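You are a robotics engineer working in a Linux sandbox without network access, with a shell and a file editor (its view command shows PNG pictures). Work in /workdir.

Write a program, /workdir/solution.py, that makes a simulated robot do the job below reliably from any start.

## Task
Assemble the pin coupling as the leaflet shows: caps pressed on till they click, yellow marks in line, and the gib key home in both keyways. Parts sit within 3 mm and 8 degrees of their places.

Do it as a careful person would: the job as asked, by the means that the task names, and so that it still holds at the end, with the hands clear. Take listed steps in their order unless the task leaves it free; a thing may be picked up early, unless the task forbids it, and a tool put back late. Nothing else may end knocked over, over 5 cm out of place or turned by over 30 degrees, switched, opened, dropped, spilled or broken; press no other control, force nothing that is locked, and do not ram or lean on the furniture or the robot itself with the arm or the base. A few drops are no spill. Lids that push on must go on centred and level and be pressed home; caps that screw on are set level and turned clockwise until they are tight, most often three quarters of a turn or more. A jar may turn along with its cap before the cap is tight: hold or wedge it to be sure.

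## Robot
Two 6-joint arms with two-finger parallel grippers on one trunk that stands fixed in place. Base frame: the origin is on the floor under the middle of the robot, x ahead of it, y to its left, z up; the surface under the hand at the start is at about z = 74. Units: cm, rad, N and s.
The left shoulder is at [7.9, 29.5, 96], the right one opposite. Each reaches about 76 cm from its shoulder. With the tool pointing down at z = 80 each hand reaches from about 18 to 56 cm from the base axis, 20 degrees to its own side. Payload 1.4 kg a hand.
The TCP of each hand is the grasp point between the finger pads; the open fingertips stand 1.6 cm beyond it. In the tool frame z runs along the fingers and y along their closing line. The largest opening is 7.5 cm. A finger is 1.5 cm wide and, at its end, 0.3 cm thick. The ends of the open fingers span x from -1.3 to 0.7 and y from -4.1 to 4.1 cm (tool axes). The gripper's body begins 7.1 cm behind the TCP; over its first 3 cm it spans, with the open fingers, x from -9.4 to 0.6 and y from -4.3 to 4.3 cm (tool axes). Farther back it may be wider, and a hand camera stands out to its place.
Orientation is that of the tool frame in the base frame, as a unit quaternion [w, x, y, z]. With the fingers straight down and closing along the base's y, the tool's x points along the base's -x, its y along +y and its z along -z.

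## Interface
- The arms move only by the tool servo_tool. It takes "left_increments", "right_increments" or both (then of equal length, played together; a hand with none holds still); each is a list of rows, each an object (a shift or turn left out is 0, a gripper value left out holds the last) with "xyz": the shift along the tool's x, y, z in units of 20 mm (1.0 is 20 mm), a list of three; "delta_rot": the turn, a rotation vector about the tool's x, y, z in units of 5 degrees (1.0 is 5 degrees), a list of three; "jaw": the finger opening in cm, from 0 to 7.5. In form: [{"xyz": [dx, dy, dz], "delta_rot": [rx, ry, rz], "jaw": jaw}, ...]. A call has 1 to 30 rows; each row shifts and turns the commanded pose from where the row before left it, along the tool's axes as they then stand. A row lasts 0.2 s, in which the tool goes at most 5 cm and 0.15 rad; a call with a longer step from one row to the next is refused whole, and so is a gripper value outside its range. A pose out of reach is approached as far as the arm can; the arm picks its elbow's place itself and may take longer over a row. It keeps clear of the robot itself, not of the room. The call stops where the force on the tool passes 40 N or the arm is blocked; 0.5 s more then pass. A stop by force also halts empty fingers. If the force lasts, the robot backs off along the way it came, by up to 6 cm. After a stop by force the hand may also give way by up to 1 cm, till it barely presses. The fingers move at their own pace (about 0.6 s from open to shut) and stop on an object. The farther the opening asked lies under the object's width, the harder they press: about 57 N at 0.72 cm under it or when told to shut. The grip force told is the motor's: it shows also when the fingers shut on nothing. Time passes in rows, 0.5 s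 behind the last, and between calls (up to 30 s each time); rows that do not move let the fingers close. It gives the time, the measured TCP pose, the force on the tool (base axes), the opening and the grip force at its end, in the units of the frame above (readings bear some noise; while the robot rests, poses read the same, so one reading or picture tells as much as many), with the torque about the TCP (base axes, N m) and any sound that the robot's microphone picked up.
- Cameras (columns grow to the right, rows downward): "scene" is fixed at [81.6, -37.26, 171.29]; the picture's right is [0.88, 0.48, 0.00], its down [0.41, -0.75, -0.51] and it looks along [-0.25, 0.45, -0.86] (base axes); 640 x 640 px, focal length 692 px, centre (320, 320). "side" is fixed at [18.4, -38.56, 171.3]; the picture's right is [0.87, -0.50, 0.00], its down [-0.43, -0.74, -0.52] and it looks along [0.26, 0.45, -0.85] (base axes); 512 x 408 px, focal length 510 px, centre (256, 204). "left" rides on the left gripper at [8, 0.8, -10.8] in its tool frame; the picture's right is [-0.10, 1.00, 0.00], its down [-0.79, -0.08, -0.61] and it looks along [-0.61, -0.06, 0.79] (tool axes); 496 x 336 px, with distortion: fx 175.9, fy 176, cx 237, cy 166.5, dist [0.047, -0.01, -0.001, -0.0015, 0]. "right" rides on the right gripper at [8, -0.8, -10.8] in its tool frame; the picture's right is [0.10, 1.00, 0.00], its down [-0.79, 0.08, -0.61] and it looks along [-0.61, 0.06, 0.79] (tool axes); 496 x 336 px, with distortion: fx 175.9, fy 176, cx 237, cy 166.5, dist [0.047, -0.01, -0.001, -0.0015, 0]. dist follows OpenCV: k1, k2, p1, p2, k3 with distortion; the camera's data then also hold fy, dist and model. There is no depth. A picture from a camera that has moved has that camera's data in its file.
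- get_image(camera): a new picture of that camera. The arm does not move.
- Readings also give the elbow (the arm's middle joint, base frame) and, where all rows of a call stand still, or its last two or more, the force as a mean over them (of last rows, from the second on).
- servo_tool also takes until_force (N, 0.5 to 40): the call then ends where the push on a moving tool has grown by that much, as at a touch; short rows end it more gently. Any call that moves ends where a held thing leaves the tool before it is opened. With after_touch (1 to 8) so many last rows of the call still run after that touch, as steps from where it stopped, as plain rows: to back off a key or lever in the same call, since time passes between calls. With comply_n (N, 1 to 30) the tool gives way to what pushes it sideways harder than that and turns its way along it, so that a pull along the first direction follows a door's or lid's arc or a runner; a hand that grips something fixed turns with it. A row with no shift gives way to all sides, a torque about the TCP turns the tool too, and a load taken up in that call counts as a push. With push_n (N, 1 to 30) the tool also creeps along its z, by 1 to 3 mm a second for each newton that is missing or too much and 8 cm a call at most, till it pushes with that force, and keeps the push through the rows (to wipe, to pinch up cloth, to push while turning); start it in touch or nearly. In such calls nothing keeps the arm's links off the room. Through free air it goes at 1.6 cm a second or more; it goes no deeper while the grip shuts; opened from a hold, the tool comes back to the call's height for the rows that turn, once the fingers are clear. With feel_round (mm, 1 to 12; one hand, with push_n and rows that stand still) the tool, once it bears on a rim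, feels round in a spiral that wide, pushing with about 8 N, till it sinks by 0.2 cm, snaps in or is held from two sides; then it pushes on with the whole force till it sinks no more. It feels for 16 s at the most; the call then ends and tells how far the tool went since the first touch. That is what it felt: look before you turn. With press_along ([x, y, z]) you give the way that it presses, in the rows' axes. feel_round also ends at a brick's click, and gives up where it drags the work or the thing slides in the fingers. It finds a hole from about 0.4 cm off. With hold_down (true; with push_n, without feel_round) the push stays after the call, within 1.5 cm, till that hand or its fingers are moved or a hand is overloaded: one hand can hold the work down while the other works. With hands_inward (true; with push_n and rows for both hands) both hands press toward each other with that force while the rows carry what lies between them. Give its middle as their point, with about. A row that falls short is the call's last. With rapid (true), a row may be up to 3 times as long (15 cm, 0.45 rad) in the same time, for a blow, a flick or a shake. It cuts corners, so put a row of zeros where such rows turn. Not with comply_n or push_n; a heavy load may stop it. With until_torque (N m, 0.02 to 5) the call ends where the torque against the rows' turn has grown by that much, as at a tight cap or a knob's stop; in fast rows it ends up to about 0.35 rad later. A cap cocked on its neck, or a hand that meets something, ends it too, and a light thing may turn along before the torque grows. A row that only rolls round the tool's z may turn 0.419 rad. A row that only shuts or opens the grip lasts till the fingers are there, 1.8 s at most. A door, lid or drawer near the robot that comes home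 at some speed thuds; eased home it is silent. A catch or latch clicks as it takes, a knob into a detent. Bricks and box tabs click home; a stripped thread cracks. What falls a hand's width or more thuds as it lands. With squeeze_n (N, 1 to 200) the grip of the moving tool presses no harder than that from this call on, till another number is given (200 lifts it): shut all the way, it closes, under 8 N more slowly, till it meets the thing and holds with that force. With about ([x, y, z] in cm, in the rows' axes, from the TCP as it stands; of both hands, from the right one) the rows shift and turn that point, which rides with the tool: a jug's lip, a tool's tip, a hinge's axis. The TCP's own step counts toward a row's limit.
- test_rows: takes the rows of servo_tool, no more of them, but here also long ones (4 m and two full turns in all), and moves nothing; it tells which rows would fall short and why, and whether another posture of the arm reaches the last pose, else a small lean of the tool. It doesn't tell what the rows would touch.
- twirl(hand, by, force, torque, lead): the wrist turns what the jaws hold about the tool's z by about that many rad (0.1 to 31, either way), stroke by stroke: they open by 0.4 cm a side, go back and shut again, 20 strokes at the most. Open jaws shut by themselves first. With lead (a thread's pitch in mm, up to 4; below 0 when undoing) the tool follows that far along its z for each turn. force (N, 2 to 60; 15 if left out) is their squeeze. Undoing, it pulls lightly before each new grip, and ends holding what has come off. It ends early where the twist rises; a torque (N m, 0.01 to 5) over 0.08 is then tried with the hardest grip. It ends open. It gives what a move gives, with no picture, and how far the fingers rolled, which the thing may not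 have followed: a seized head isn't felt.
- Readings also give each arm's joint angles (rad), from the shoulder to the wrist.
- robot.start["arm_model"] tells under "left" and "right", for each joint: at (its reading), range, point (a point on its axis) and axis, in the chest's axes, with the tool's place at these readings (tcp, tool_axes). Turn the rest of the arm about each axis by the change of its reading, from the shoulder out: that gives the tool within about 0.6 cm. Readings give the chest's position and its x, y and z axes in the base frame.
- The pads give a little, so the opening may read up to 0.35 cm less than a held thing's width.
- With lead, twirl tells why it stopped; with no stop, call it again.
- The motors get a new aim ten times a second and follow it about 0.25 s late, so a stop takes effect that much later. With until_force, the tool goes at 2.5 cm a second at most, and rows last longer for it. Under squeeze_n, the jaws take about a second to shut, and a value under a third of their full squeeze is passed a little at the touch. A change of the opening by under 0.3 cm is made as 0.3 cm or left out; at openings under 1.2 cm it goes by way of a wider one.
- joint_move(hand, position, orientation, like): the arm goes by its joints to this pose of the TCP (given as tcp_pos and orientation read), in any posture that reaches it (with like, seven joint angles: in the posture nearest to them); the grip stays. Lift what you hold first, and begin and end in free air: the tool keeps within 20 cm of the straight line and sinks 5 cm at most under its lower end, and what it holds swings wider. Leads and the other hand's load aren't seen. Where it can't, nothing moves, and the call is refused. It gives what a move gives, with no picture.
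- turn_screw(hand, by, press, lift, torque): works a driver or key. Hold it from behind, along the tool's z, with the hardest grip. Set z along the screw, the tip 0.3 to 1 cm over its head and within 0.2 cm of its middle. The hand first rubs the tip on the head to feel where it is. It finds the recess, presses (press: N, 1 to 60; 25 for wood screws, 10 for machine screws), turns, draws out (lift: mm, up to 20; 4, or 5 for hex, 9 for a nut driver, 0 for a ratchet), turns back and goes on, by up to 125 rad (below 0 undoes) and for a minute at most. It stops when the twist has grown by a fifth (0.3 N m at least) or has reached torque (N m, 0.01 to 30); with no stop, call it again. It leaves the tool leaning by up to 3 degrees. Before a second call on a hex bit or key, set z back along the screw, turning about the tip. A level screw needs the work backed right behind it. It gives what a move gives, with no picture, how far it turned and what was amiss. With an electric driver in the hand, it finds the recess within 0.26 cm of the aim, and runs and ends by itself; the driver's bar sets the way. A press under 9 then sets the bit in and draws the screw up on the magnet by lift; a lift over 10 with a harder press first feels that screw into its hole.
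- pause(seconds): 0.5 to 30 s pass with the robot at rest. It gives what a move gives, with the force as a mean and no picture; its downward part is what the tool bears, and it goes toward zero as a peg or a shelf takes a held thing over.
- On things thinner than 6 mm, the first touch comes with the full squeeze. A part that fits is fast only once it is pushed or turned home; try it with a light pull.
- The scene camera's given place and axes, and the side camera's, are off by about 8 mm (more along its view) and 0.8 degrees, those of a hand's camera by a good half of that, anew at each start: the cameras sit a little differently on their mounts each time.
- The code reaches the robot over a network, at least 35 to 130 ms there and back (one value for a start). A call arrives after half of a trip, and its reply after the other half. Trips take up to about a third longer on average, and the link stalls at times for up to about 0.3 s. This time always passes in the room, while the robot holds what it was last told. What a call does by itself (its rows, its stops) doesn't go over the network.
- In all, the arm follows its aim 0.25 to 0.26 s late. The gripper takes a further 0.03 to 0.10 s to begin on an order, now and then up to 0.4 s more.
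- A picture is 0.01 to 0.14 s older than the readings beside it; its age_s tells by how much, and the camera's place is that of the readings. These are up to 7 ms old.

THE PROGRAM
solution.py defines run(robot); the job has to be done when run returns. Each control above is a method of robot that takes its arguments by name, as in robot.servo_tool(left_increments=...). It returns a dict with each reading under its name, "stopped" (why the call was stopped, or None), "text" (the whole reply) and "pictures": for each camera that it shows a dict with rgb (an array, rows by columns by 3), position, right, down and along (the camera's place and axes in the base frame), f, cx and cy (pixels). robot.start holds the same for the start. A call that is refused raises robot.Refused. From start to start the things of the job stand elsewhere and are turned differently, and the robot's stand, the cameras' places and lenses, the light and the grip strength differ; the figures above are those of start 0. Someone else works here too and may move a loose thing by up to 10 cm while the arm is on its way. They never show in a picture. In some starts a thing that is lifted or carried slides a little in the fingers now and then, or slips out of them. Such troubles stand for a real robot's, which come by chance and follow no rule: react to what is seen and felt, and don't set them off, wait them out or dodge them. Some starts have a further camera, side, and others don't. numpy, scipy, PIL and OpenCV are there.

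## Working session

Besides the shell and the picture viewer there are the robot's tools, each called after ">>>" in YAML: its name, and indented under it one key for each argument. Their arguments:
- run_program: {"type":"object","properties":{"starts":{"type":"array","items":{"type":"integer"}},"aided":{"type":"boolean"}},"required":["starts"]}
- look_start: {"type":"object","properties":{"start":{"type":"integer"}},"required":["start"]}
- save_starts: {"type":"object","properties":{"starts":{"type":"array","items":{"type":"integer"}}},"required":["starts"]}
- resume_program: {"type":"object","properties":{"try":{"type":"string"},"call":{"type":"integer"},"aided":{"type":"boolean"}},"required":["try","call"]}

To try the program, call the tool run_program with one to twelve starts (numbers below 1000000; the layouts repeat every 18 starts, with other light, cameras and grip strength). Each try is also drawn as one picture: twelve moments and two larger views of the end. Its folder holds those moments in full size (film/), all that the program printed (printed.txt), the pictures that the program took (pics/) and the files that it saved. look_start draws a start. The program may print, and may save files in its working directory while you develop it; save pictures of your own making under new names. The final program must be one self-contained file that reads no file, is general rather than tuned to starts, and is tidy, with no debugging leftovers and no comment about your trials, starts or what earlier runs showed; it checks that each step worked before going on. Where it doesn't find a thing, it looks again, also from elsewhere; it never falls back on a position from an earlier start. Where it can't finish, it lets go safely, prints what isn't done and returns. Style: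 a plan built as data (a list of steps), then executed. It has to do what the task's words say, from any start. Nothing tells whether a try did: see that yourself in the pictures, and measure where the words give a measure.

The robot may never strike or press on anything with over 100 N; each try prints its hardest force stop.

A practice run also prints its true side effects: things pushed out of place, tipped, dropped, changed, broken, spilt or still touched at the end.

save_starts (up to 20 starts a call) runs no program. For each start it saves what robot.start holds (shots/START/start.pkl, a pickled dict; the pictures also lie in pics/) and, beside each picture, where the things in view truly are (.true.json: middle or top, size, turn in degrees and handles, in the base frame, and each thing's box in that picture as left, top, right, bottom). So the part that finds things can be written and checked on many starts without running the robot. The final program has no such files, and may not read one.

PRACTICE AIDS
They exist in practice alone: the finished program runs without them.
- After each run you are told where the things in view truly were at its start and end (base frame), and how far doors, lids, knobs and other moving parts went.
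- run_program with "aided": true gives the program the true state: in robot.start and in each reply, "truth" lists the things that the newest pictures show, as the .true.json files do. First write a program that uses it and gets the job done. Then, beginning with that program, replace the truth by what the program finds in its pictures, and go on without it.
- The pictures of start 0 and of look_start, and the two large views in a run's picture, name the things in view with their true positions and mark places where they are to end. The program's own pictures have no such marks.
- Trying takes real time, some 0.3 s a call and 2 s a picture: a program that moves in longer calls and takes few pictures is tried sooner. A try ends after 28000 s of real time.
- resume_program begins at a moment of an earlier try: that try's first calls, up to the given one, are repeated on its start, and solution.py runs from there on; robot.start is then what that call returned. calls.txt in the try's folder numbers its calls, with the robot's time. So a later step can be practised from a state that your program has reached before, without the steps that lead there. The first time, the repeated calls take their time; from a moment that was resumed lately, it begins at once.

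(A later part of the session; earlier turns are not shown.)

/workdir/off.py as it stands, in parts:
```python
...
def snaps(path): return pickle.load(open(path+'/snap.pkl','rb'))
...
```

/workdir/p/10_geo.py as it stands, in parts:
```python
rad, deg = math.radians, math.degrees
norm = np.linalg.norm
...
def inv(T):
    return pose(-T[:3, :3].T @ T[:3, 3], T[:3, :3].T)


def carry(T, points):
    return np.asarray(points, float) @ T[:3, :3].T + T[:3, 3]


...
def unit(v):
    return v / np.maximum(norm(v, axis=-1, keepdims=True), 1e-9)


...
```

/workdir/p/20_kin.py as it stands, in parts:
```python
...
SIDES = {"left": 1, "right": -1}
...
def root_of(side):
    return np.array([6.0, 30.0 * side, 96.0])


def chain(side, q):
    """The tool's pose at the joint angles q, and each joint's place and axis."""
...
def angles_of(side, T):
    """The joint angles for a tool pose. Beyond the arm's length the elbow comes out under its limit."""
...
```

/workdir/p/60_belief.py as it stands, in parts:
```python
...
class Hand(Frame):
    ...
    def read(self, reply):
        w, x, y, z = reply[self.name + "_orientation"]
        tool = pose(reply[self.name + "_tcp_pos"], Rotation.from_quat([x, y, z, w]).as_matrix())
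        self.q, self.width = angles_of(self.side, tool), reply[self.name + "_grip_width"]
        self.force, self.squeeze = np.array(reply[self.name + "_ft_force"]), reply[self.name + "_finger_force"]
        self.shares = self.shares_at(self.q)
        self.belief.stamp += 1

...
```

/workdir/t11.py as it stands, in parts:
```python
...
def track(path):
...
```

View /workdir/v/a.png

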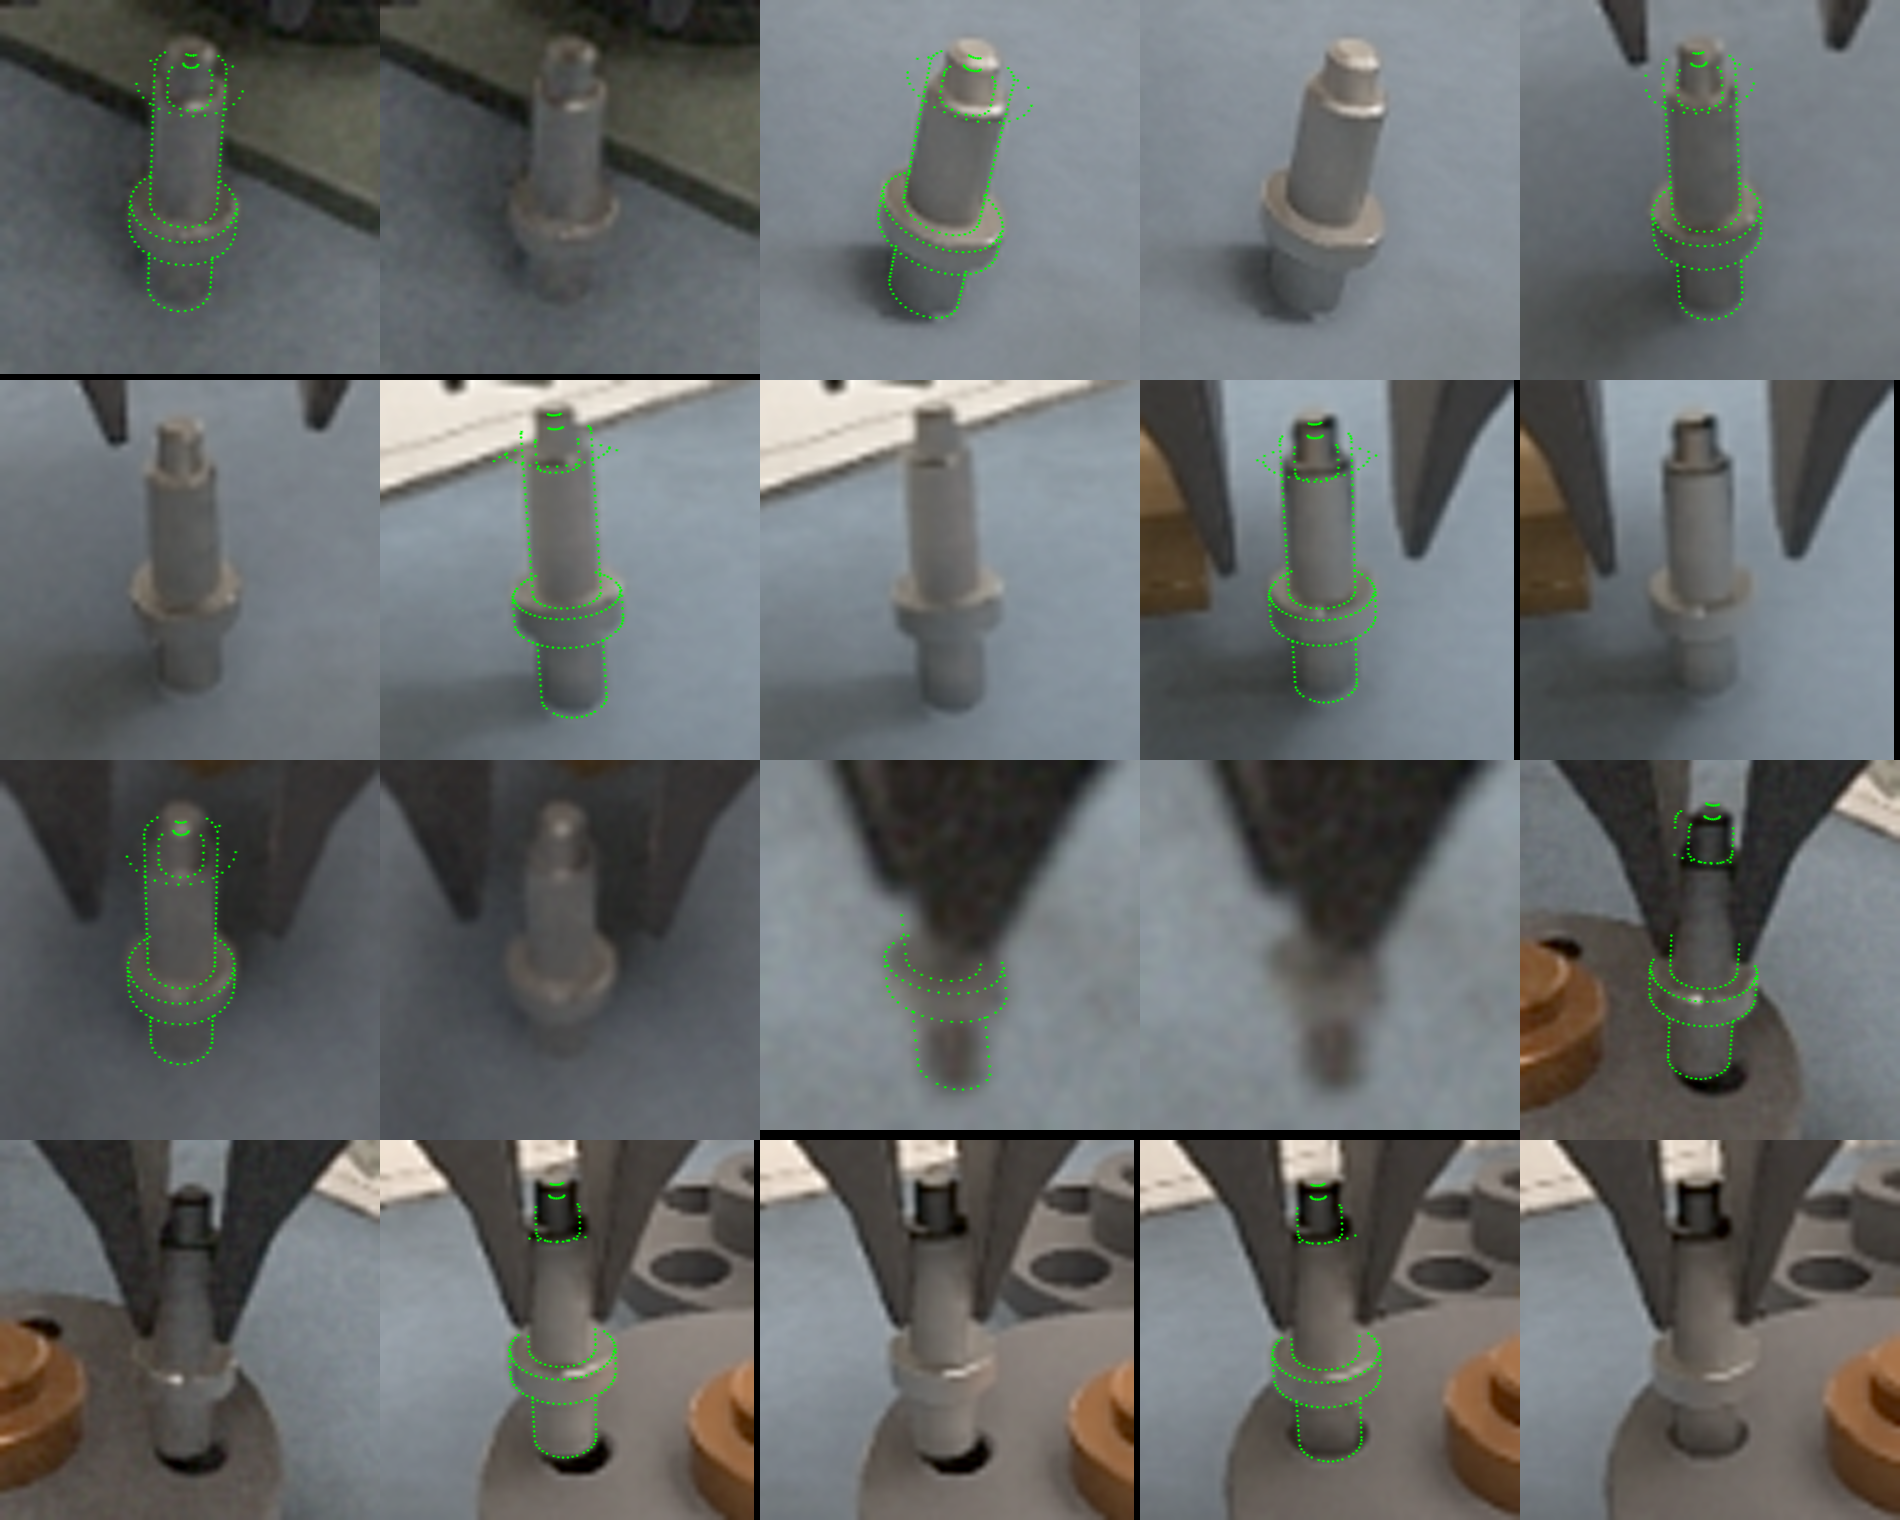

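```bash
cd /workdir && cat > t16.py <<'E'
exec(open('/workdir/t11.py').read().split("if __name__")[0])
import glob
CL=[]
for p in sorted(glob.glob('runs/008_*')):
    ss=snaps(p); tr=list(track(p))
    for arm in SIDES:
        side=SIDES[arm]; hist=[(x[0],angles_of(side,x[6])) for x in tr if x[1]==arm]; cl=[]
        for s in ss:
            if s['camera']!=arm: continue
            h=s['hands'][arm]; b=[t for t in s['things'] if t['kind']=='lower half'][0]
            if not h['held'] or not b['fit'] or norm(b['T'][:3,3]-s['T'][:3,3])>24:
                if len(cl)>3: CL.append((hist,cl))
                cl=[]; continue
            if not cl: off=h['true_q']-h['q']; mount=inv(h['T'])@s['T']; B=b['T']
            cam=chain(side,h['q']+off)[0]@mount
            true=B@inv(b['fit'][0])@s['T']; pt=carry(inv(true),carry(B,(0,0,5.2)))
            d=carry(true,pt)-carry(cam,pt); r=(carry(B,(0,0,5.2))-root_of(side))*(1,1,0)
            cl.append((s['n'],deg(d@np.cross(Z,r)/(r@r)),d@unit(r)*10,d[2]*10,norm(r)))
        if len(cl)>3: CL.append((hist,cl))
def model(hist,w,j=0):
    out={};play=0;last=hist[0][1][j]
    for n,q in hist: play=np.clip(play+deg(q[j]-last),-w,w); last=q[j]; out[n]=play
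    return out
for w in (0,.05,.1,.125,.15,.2,.3):
    r=[];X_=[]
    for hist,cl in CL:
        m=model(hist,w); v=np.array([(c[1],m[max(k for k in m if k<c[0])]) for c in cl]); X_+=list(v-v.mean(0))
    X_=np.array(X_); k=-(X_[:,0]@X_[:,1])/(X_[:,1]@X_[:,1]+1e-9); print(w,'gain',round(k,2),'res',(X_[:,0]+X_[:,1]).std().round(3),(X_[:,0]+k*X_[:,1]).std().round(3),len(X_))
print('radial,vertical sd',np.vstack([np.array(cl)[:,2:4]-np.array(cl)[:,2:4].mean(0) for _,cl in CL]).std(0))
for hist,cl in CL[:4]:
    m=model(hist,.15); print([(c[0],round(c[1]-cl[0][1],2),round(-float(m[max(k for k in m if k<c[0])]),2),round(c[2],1),round(c[3],1)) for c in cl])
E
python3 t16.py | sed 's/np.float64//g'
```

```text
0 gain -0.0 res 0.162 0.162 98
0.05 gain 1.23 res 0.151 0.151 98
0.1 gain 0.73 res 0.149 0.147 98
0.125 gain 0.61 res 0.153 0.146 98
0.15 gain 0.54 res 0.158 0.146 98
0.2 gain 0.43 res 0.172 0.147 98
0.3 gain 0.29 res 0.203 0.153 98
radial,vertical sd [0.55 1.15]
[(36, 0.0, 0.04, (-1.0), (0.0)), (41, -0.2, 0.15, (-0.4), (-1.3)), (47, 0.09, 0.14, (-1.9), (-1.1)), (53, 0.04, 0.02, (0.0), (-0.2)), (59, -0.17, -0.15, (-1.5), (-1.5)), (64, -0.18, -0.15, (-0.2), (-0.8)), (67, -0.1, 0.09, (-1.1), (0.8))]
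[(84, 0.0, 0.15, (-0.7), (-0.3)), (89, -0.71, 0.15, (0.6), (-1.0)), (95, 0.03, 0.15, (-0.6), (-1.9)), (101, -0.33, -0.15, (-0.4), (-0.9)), (104, -0.38, 0.15, (0.3), (-0.0)), (111, -0.17, 0.15, (-0.9), (-2.7)), (117, -0.27, -0.11, (-0.1), (0.6)), (120, -0.44, -0.15, (-0.8), (-1.2)), (127, -0.39, -0.15, (-0.7), (-2.7)), (133, -0.18, 0.15, (-0.6), (-0.7)), (139, 0.04, 0.15, (-0.5), (-0.6)), (142, -0.38, -0.15, (-0.7), (-0.6))]
[(32, 0.0, 0.15, (-0.2), (0.1)), (37, 0.04, 0.15, (-1.5), (-0.8)), (43, -0.23, -0.1, (-1.1), (-0.4)), (49, 0.01, 0.13, (-1.3), (-1.7)), (55, -0.2, -0.03, (-0.1), (0.8)), (61, -0.4, -0.15, (-1.2), (-1.3)), (64, -0.24, -0.15, (-0.4), (1.1))]
[(83, 0.0, -0.05, (-0.5), (0.1)), (87, -0.28, 0.15, (1.8), (-2.1)), (93, -0.04, -0.15, (0.7), (-0.2)), (99, -0.17, -0.15, (1.0), (-2.0)), (102, -0.22, -0.15, (1.0), (-1.1)), (105, 0.04, 0.15, (2.0), (0.6)), (109, -0.18, -0.15, (1.2), (-0.4)), (112, -0.32, -0.05, (1.2), (-0.4)), (119, 0.18, 0.15, (1.5), (-0.5)), (125, 0.04, 0.15, (1.0), (-0.8)), (131, -0.12, -0.15, (0.9), (-1.3)), (134, -0.08, -0.15, (2.2), (0.0))]
```

```bash
cd /workdir; ls; ls p dev runs; wc -l p/*.py
```

```text
ana.py
build.py
dev
dimfit.py
off.py
p
pics
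rp.py
runs
shots
solution.py
src
start0
t1.py
t10.py
t11.py
t12.py
t13.py
t14.py
t15.py
t16.py
t2.py
t3.py
t4.py
t5.py
t6.py
t7.py
t8.py
t9.py
tools.py
v
dev:
log.py
rec.py
short.py
small.py
survey.py

p:
00_head.py
10_geo.py
20_kin.py
30_shape.py
40_parts.py
50_view.py
60_belief.py
70_scene.py
72_search.py
74_room.py
76_grips.py
80_motion.py
84_lookout.py
88_work.py
90_plan.py

runs:
002_start1
003_start0
004_start0
005_start0
005_start13
005_start16
005_start6
006_start16
007_start19
007_start22
007_start23
007_start24
007_start26
007_start28
007_start30
007_start31
007_start33
008_start0
008_start13
008_start16
008_start17
008_start2
008_start9
009_start0
009_start2
009_start9
   17 p/00_head.py
   88 p/10_geo.py
   72 p/20_kin.py
  183 p/30_shape.py
  166 p/40_parts.py
  229 p/50_view.py
  211 p/60_belief.py
   98 p/70_scene.py
  199 p/72_search.py
  100 p/74_room.py
  184 p/76_grips.py
   84 p/80_motion.py
   99 p/84_lookout.py
  154 p/88_work.py
   42 p/90_plan.py
 1926 total
```

```bash
cd /workdir; cat p/00_head.py p/10_geo.py p/20_kin.py p/30_shape.py
```

```text
"""Assembles the pin coupling in the leaflet's order.

One Kalman filter holds the poses of all things and cameras and the arms' own errors. It is fed by
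fitting the things' outlines to the pictures. Each part is gripped, lined up over its seat by sight,
pushed home and looked at again before the next step. Lengths are in cm, angles in rad.
"""
import math
from dataclasses import dataclass
from functools import cached_property, lru_cache

import cv2
import numpy as np
from scipy.linalg import block_diag
from scipy.spatial import ConvexHull
from scipy.spatial.distance import cdist
from scipy.spatial.transform import Rotation

rad, deg = math.radians, math.degrees
norm = np.linalg.norm
X, Y, Z = np.eye(3)


# ---------------------------------------------------------------- poses (4 x 4, cm)

def turn(v):
    return cv2.Rodrigues(np.array(v, float))[0]


def turn_of(R):
    return Rotation.from_matrix(R).as_rotvec()


def pose(p=(0, 0, 0), R=None):
    T = np.eye(4)
    T[:3, 3] = p
    if R is not None:
        T[:3, :3] = R
    return T


def inv(T):
    return pose(-T[:3, :3].T @ T[:3, 3], T[:3, :3].T)


def carry(T, points):
    return np.asarray(points, float) @ T[:3, :3].T + T[:3, 3]


def twist(d):
    """The small motion with the shift d[:3] and the rotation vector d[3:]."""
    return pose(d[:3], turn(d[3:]))


def twist_of(T):
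    return np.r_[T[:3, 3], turn_of(T[:3, :3])]


def shifted(T, by):
    return pose(T[:3, 3] + by, T[:3, :3])


def unit(v):
    return v / np.maximum(norm(v, axis=-1, keepdims=True), 1e-9)


def wrap(a):
    return (a + math.pi) % (2 * math.pi) - math.pi


def adjoint(T):
    """Takes a twist in the frame T to the same twist in T's parent frame."""
    A = np.zeros((6, 6))
    A[:3, :3] = A[3:, 3:] = T[:3, :3]
    A[:3, 3:] = np.cross(T[:3, 3], T[:3, :3].T).T
    return A


def ramp(x, low, high):
    return np.clip((x - low) / (high - low), 0, 1)


def angle_between(a, b):
    return math.atan2(norm(np.cross(a, b)), a @ b)


def azimuth(v):
    return math.atan2(v[1], v[0])


def spread_of(*sigmas):
    """A covariance of twists, from three deviations in cm and three in degrees."""
    return np.diag(np.r_[sigmas[:3], np.radians(sigmas[3:])] ** 2)


def spread_in(T, spread):
    """The covariance of a twist in the frame T, as one in T's parent frame."""
    return adjoint(T) @ spread @ adjoint(T).T


@lru_cache(maxsize=300)
def disc(radius, step):
    """The points of a square grid that lie in a circle."""
    g = np.arange(-int(radius / step), int(radius / step) + 1) * step
    points = np.stack(np.meshgrid(g, g), -1).reshape(-1, 2)
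    return points[norm(points, axis=1) <= radius + 1e-9]


# ---------------------------------------------------------------- the arms' geometry

SIDES = {"left": 1, "right": -1}
LINKS = (((6, 0, 96), Z, 0), ((2, 0, 0), Y, 0), ((0, 0, 26.4), Y, -math.pi / 2),
         ((24.5, 0, 6), Y, -math.pi / 2), ((0, 0, -7.4), X, 0), ((0, 0, 0), Z, 0))
UPPER_ARM, FOREARM, FOREARM_BEND = 26.4, math.hypot(24.5, 6), math.atan2(6, 24.5)
WRIST_TO_TCP = np.array([4.4, 0, 16.63])
LOW = np.array([-2.58, -1.53, 0.30, -1.53, -1.53, -2.05])
HIGH = np.array([2.58, 2.05, 3.05, 1.53, 1.53, 2.05])
DOWN = np.diag([-1.0, 1.0, -1.0])


def root_of(side):
    return np.array([6.0, 30.0 * side, 96.0])


def chain(side, q):
    """The tool's pose at the joint angles q, and each joint's place and axis."""
    p, R, places, axes = 30.0 * side * Y, np.eye(3), [], []
    for (link, axis, zero), angle in zip(LINKS, q):
        p = p + R @ link
        R = R @ turn(axis * (angle + zero))
        places.append(p)
        axes.append(R @ axis)
    return pose(p + R @ DOWN @ WRIST_TO_TCP, R @ DOWN), np.array(places), np.array(axes)


def angles_of(side, T):
    """The joint angles for a tool pose. Beyond the arm's length the elbow comes out under its limit."""
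    wrist = T[:3, 3] - T[:3, :3] @ WRIST_TO_TCP - root_of(side)
    swing = azimuth(wrist)
    M = turn(-swing * Z) @ T[:3, :3] @ DOWN
    pitch = math.atan2(M[0, 2], M[2, 2])
    u, v = math.hypot(*wrist[:2]) - 2 + 7.4 * math.sin(pitch), wrist[2] + 7.4 * math.cos(pitch)
    c = (u * u + v * v - UPPER_ARM ** 2 - FOREARM ** 2) / (2 * UPPER_ARM * FOREARM)
    bend = math.acos(max(c, -1)) if c <= 1 else -1.0
    shoulder = math.atan2(u, v) - math.atan2(FOREARM * math.sin(bend), UPPER_ARM + FOREARM * math.cos(bend))
    elbow = bend + FOREARM_BEND
    return np.array([swing, shoulder, elbow, pitch - shoulder - elbow + math.pi,
                     -math.asin(np.clip(M[1, 2], -1, 1)), math.atan2(M[1, 0], M[1, 1])])


def leeway(q):
    """How far the joints are from their limits."""
    return min((q - LOW).min(), (HIGH - q).min())


def attitude(heading, tilt):
    """The fingers point down and, by tilt, toward the heading; they close on a level line across it."""
    return turn(heading * Z) @ turn(-tilt * Y) @ DOWN


def tilt_of(T):
    return math.atan2(-T[2, 0], -T[2, 2])


def sag_rates(places, axes, tool):
    """The weight's torque on joints 2 to 5, each as a share of its usual size."""
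    masses = np.array([1.2, 1.0, 0.45, 0.4, 0.7])
    centres = np.array([places[1:3].mean(0), places[2:4].mean(0), places[3:5].mean(0),
                        places[4], carry(tool, (-4.4, 0, -9.6))])
    torques = [0.098 * masses[j - 1:] @ np.cross(centres[j - 1:] - places[j], -Z) @ axes[j] for j in range(1, 5)]
    return np.array(torques) / (8, 5, 1, 1)


def mount_of(side):
    """The hand camera's nominal pose in the tool frame."""
    along = unit(np.array([-0.609, -0.060 * side, 0.791]))
    right = unit(np.cross(along, Z))
    return pose((8, 0.8 * side, -10.8), np.c_[right, np.cross(along, right), along])


# ---------------------------------------------------------------- shapes

class Drum:
    """An upright cylinder, less its holes."""

    def __init__(self, r, z0, z1, at=(0, 0), holes=()):
        self.r, self.z0, self.z1, self.at, self.holes = r, z0, z1, np.array(at, float), holes
        a = np.linspace(0, 2 * math.pi, 24, endpoint=False)
        ring = self.at + r * np.c_[np.cos(a), np.sin(a)]
        self.corners = np.vstack([np.c_[ring, np.full(len(a), z)] for z in (z0, z1)])

    def span(self, o, d, grow):
        """Where the rays from o along d enter and leave."""
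        x, y, (dx, dy, dz) = o[:, 0] - self.at[0], o[:, 1] - self.at[1], d.T + 1e-11
        a, b = dx * dx + dy * dy, x * dx + y * dy
        square = b * b - a * (x * x + y * y - (self.r + grow) ** 2)
        root = np.sqrt(np.maximum(square, 0))
        u, v = (self.z0 - grow - o[:, 2]) / dz, (self.z1 + grow - o[:, 2]) / dz
        near = np.maximum((-b - root) / a, np.minimum(u, v))
        far = np.minimum((-b + root) / a, np.maximum(u, v))
        return near, np.where(square > 0, far, near - 1)

    def distance(self, p):
        side = norm(p[:, :2] - self.at, axis=1) - self.r
        ends = np.maximum(self.z0 - p[:, 2], p[:, 2] - self.z1)
        return np.where((side > 0) & (ends > 0), np.hypot(side, ends), np.maximum(side, ends))


class Hull:
    """The convex hull of some corners."""

    holes = ()

    def __init__(self, corners):
        self.corners = np.array(corners, float)
        self.planes = np.unique(ConvexHull(self.corners).equations.round(6), axis=0)

    def span(self, o, d, grow):
        rate = self.planes[:, :3] @ d.T + 1e-11
        t = (grow - self.planes[:, 3:] - self.planes[:, :3] @ o.T) / rate
        return np.where(rate < 0, t, -1e9).max(0), np.where(rate > 0, t, 1e9).min(0)

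    def distance(self, p):
        return (self.planes[:, :3] @ p.T + self.planes[:, 3:]).max(0)


def block(xs, ys, zs):
    return Hull([(x, y, z) for x in xs for y in ys for z in zs])


def points_along(a, b, step):
    """Points about a step apart on a line, each with the line's direction."""
    length = math.dist(a, b)
    n = max(1, int(length / step))
    return np.concatenate([a, (b - a) / length]) + np.outer((np.arange(n) + 0.5) / n, np.concatenate([b - a, (0, 0, 0)]))


def skin_of(solid, step):
    """Points about a step apart all over a solid, its corners among them."""
    points = [solid.corners]
    for a, b, c in solid.corners[ConvexHull(solid.corners).simplices]:
        n = int(max(norm(b - a), norm(c - a), norm(c - b)) / step) + 1
        u, v = np.triu_indices(n + 1)
        points.append(a + np.outer(u, b - a) / n + np.outer(n - v, c - a) / n)
    points = np.vstack(points)
    return points[np.unique(np.round(points / step), axis=0, return_index=True)[1]]


class Shape:
    """Solids that hide what is behind them, and the edges that they show in a picture."""

    def __init__(self, *solids, slack=-0.04):
        self.solids, self.slack = list(solids), slack
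        self.rims, self.walls, self.lines = [], [], []

    def drum(self, r, z0, z1, bevel=(0, 0), at=(0, 0), holes=(), notch=0):
        """Adds a cylinder. bevel gives the chamfers of its two rims, notch the half width of a gap toward +y."""
        self.solids.append(Drum(r, z0, z1, at, holes))
        self.walls.append((r, z0 + bevel[0], z1 - bevel[1], at, notch))
        self.rims += [(r, z1, at, 1, 1, bevel[1], notch), (r, z0, at, 1, -1, bevel[0], notch)]
        return self

    def mouth(self, r, z, at=(0, 0), up=1, bevel=0.05, notch=0):
        self.rims.append((r, z, at, -1, up, bevel, notch))
        return self

    def path(self, *points):
        self.lines += [(np.array(a, float), np.array(b, float)) for a, b in zip(points, points[1:])]
        return self

    def box(self, xs, ys, zs):
        self.solids.append(block(xs, ys, zs))
        outline = [(xs[i], ys[j]) for i, j in ((0, 0), (1, 0), (1, 1), (0, 1), (0, 0))]
        for z in zs:
            self.path(*[(x, y, z) for x, y in outline])
        for x, y in outline[1:]:
            self.path((x, y, zs[0]), (x, y, zs[1]))
        return self

    @cached_property
    def corners(self):
        return np.vstack([solid.corners for solid in self.solids])

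    @cached_property
    def middle(self):
        return (self.corners.min(0) + self.corners.max(0)) / 2

    @cached_property
    def radius(self):
        return norm(self.corners - self.middle, axis=1).max()

    @cached_property
    def skin(self):
        return np.vstack([skin_of(solid, 0.5) for solid in self.solids])

    @cached_property
    def core(self):
        """Points well inside it."""
        low, high = self.corners.min(0), self.corners.max(0)
        points = np.random.default_rng(0).uniform(low, high, (4000, 3))
        inside = self.distance(points) < -min(0.25, (high - low).min() / 4)
        for hole in [hole for solid in self.solids for hole in solid.holes]:
            inside &= hole.distance(points) > 0.1
        return points[inside][:150]

    def distance(self, p):
        return np.min([solid.distance(p) for solid in self.solids], axis=0)

    def may_hide(self, T, eye, point, radius):
        way, off = eye - point, carry(T, self.middle) - point
        return norm(off - np.clip(off @ way / (way @ way), 0, 1) * way) < self.radius + radius

    def hides(self, points, eye, grow=-0.04):
        """Which of the points the shape hides from the eye."""
        reach, hidden = norm(eye - points, axis=1), np.zeros(len(points), bool)
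        way = (eye - points) / reach[:, None]
        for solid in self.solids:
            near, far = solid.span(points, way, grow)
            near, far = np.maximum(near, 0.03), np.minimum(far, reach)
            if solid.holes and (far > near).any():
                spans = [hole.span(points, way, 0.05 + max(grow, 0)) for hole in solid.holes]
                for a, b in spans + spans[::-1]:
                    near = np.where((a <= near) & (b > near), b, near)
            hidden |= far > near
        return hidden

    @lru_cache(maxsize=500)
    def samples(self, step):
        """Points along the rims, with their radial directions and their rims' data, and points along the lines."""
        rims, lines = [np.zeros((0, 9))], [np.zeros((0, 6))]
        for r, z, at, out, up, bevel, notch in self.rims:
            n = max(10, int(2 * math.pi * r / step))
            a = (np.arange(n) + 0.5) * 2 * math.pi / n
            radial = np.c_[np.cos(a), np.sin(a), np.zeros(n)]
            p = np.r_[at, z] + r * radial
            rims.append(np.c_[p, radial, np.tile((out, up, bevel), (n, 1))][(abs(p[:, 0]) >= notch) | (p[:, 1] < 0)])
        for a, b in self.lines:
            lines.append(points_along(a, b, step))
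        return np.vstack(rims), np.vstack(lines)

    def edges(self, eye, step):
        """Points on the edges that the eye sees, their tangents, and their weights: creases count less."""
        rims, lines = self.samples(1.25 ** round(math.log(step, 1.25)))
        p, radial, (out, up, bevel) = rims[:, :3], rims[:, 3:6], rims[:, 6:].T
        flat, side = up * (eye[2] - p[:, 2]), out * ((eye - p) * radial).sum(1)
        crease, keep = (flat > 0) & (side > 0), (flat > 0) | (side > 0)
        share = np.where(crease, 0.5, (flat > 0) != (flat + side > 0))
        shown = p - (bevel * share * out)[:, None] * radial - np.outer(bevel * (1 - share) * up, Z)
        lines = [lines]
        for r, z0, z1, at, notch in self.walls:
            v = eye[:2] - at
            for sign in (1, -1) if norm(v) > 1.2 * r else ():
                a = azimuth(v) + sign * math.acos(r / norm(v))
                x, y = at[0] + r * math.cos(a), at[1] + r * math.sin(a)
                if abs(x) >= notch or y < 0:
                    lines.append(points_along(np.array([x, y, z0]), np.array([x, y, z1]), step))
        lines = np.vstack(lines)
        seen = ~self.hides(np.vstack([p[keep], lines[:, :3]]), eye)
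        tangents = np.vstack([radial[keep][:, [1, 0, 2]] * (-1, 1, 1), lines[:, 3:]])
        weights = np.concatenate([1 - 0.5 * crease[keep], np.ones(len(lines))])
        return np.vstack([shown[keep], lines[:, :3]])[seen], tangents[seen], weights[seen]
```

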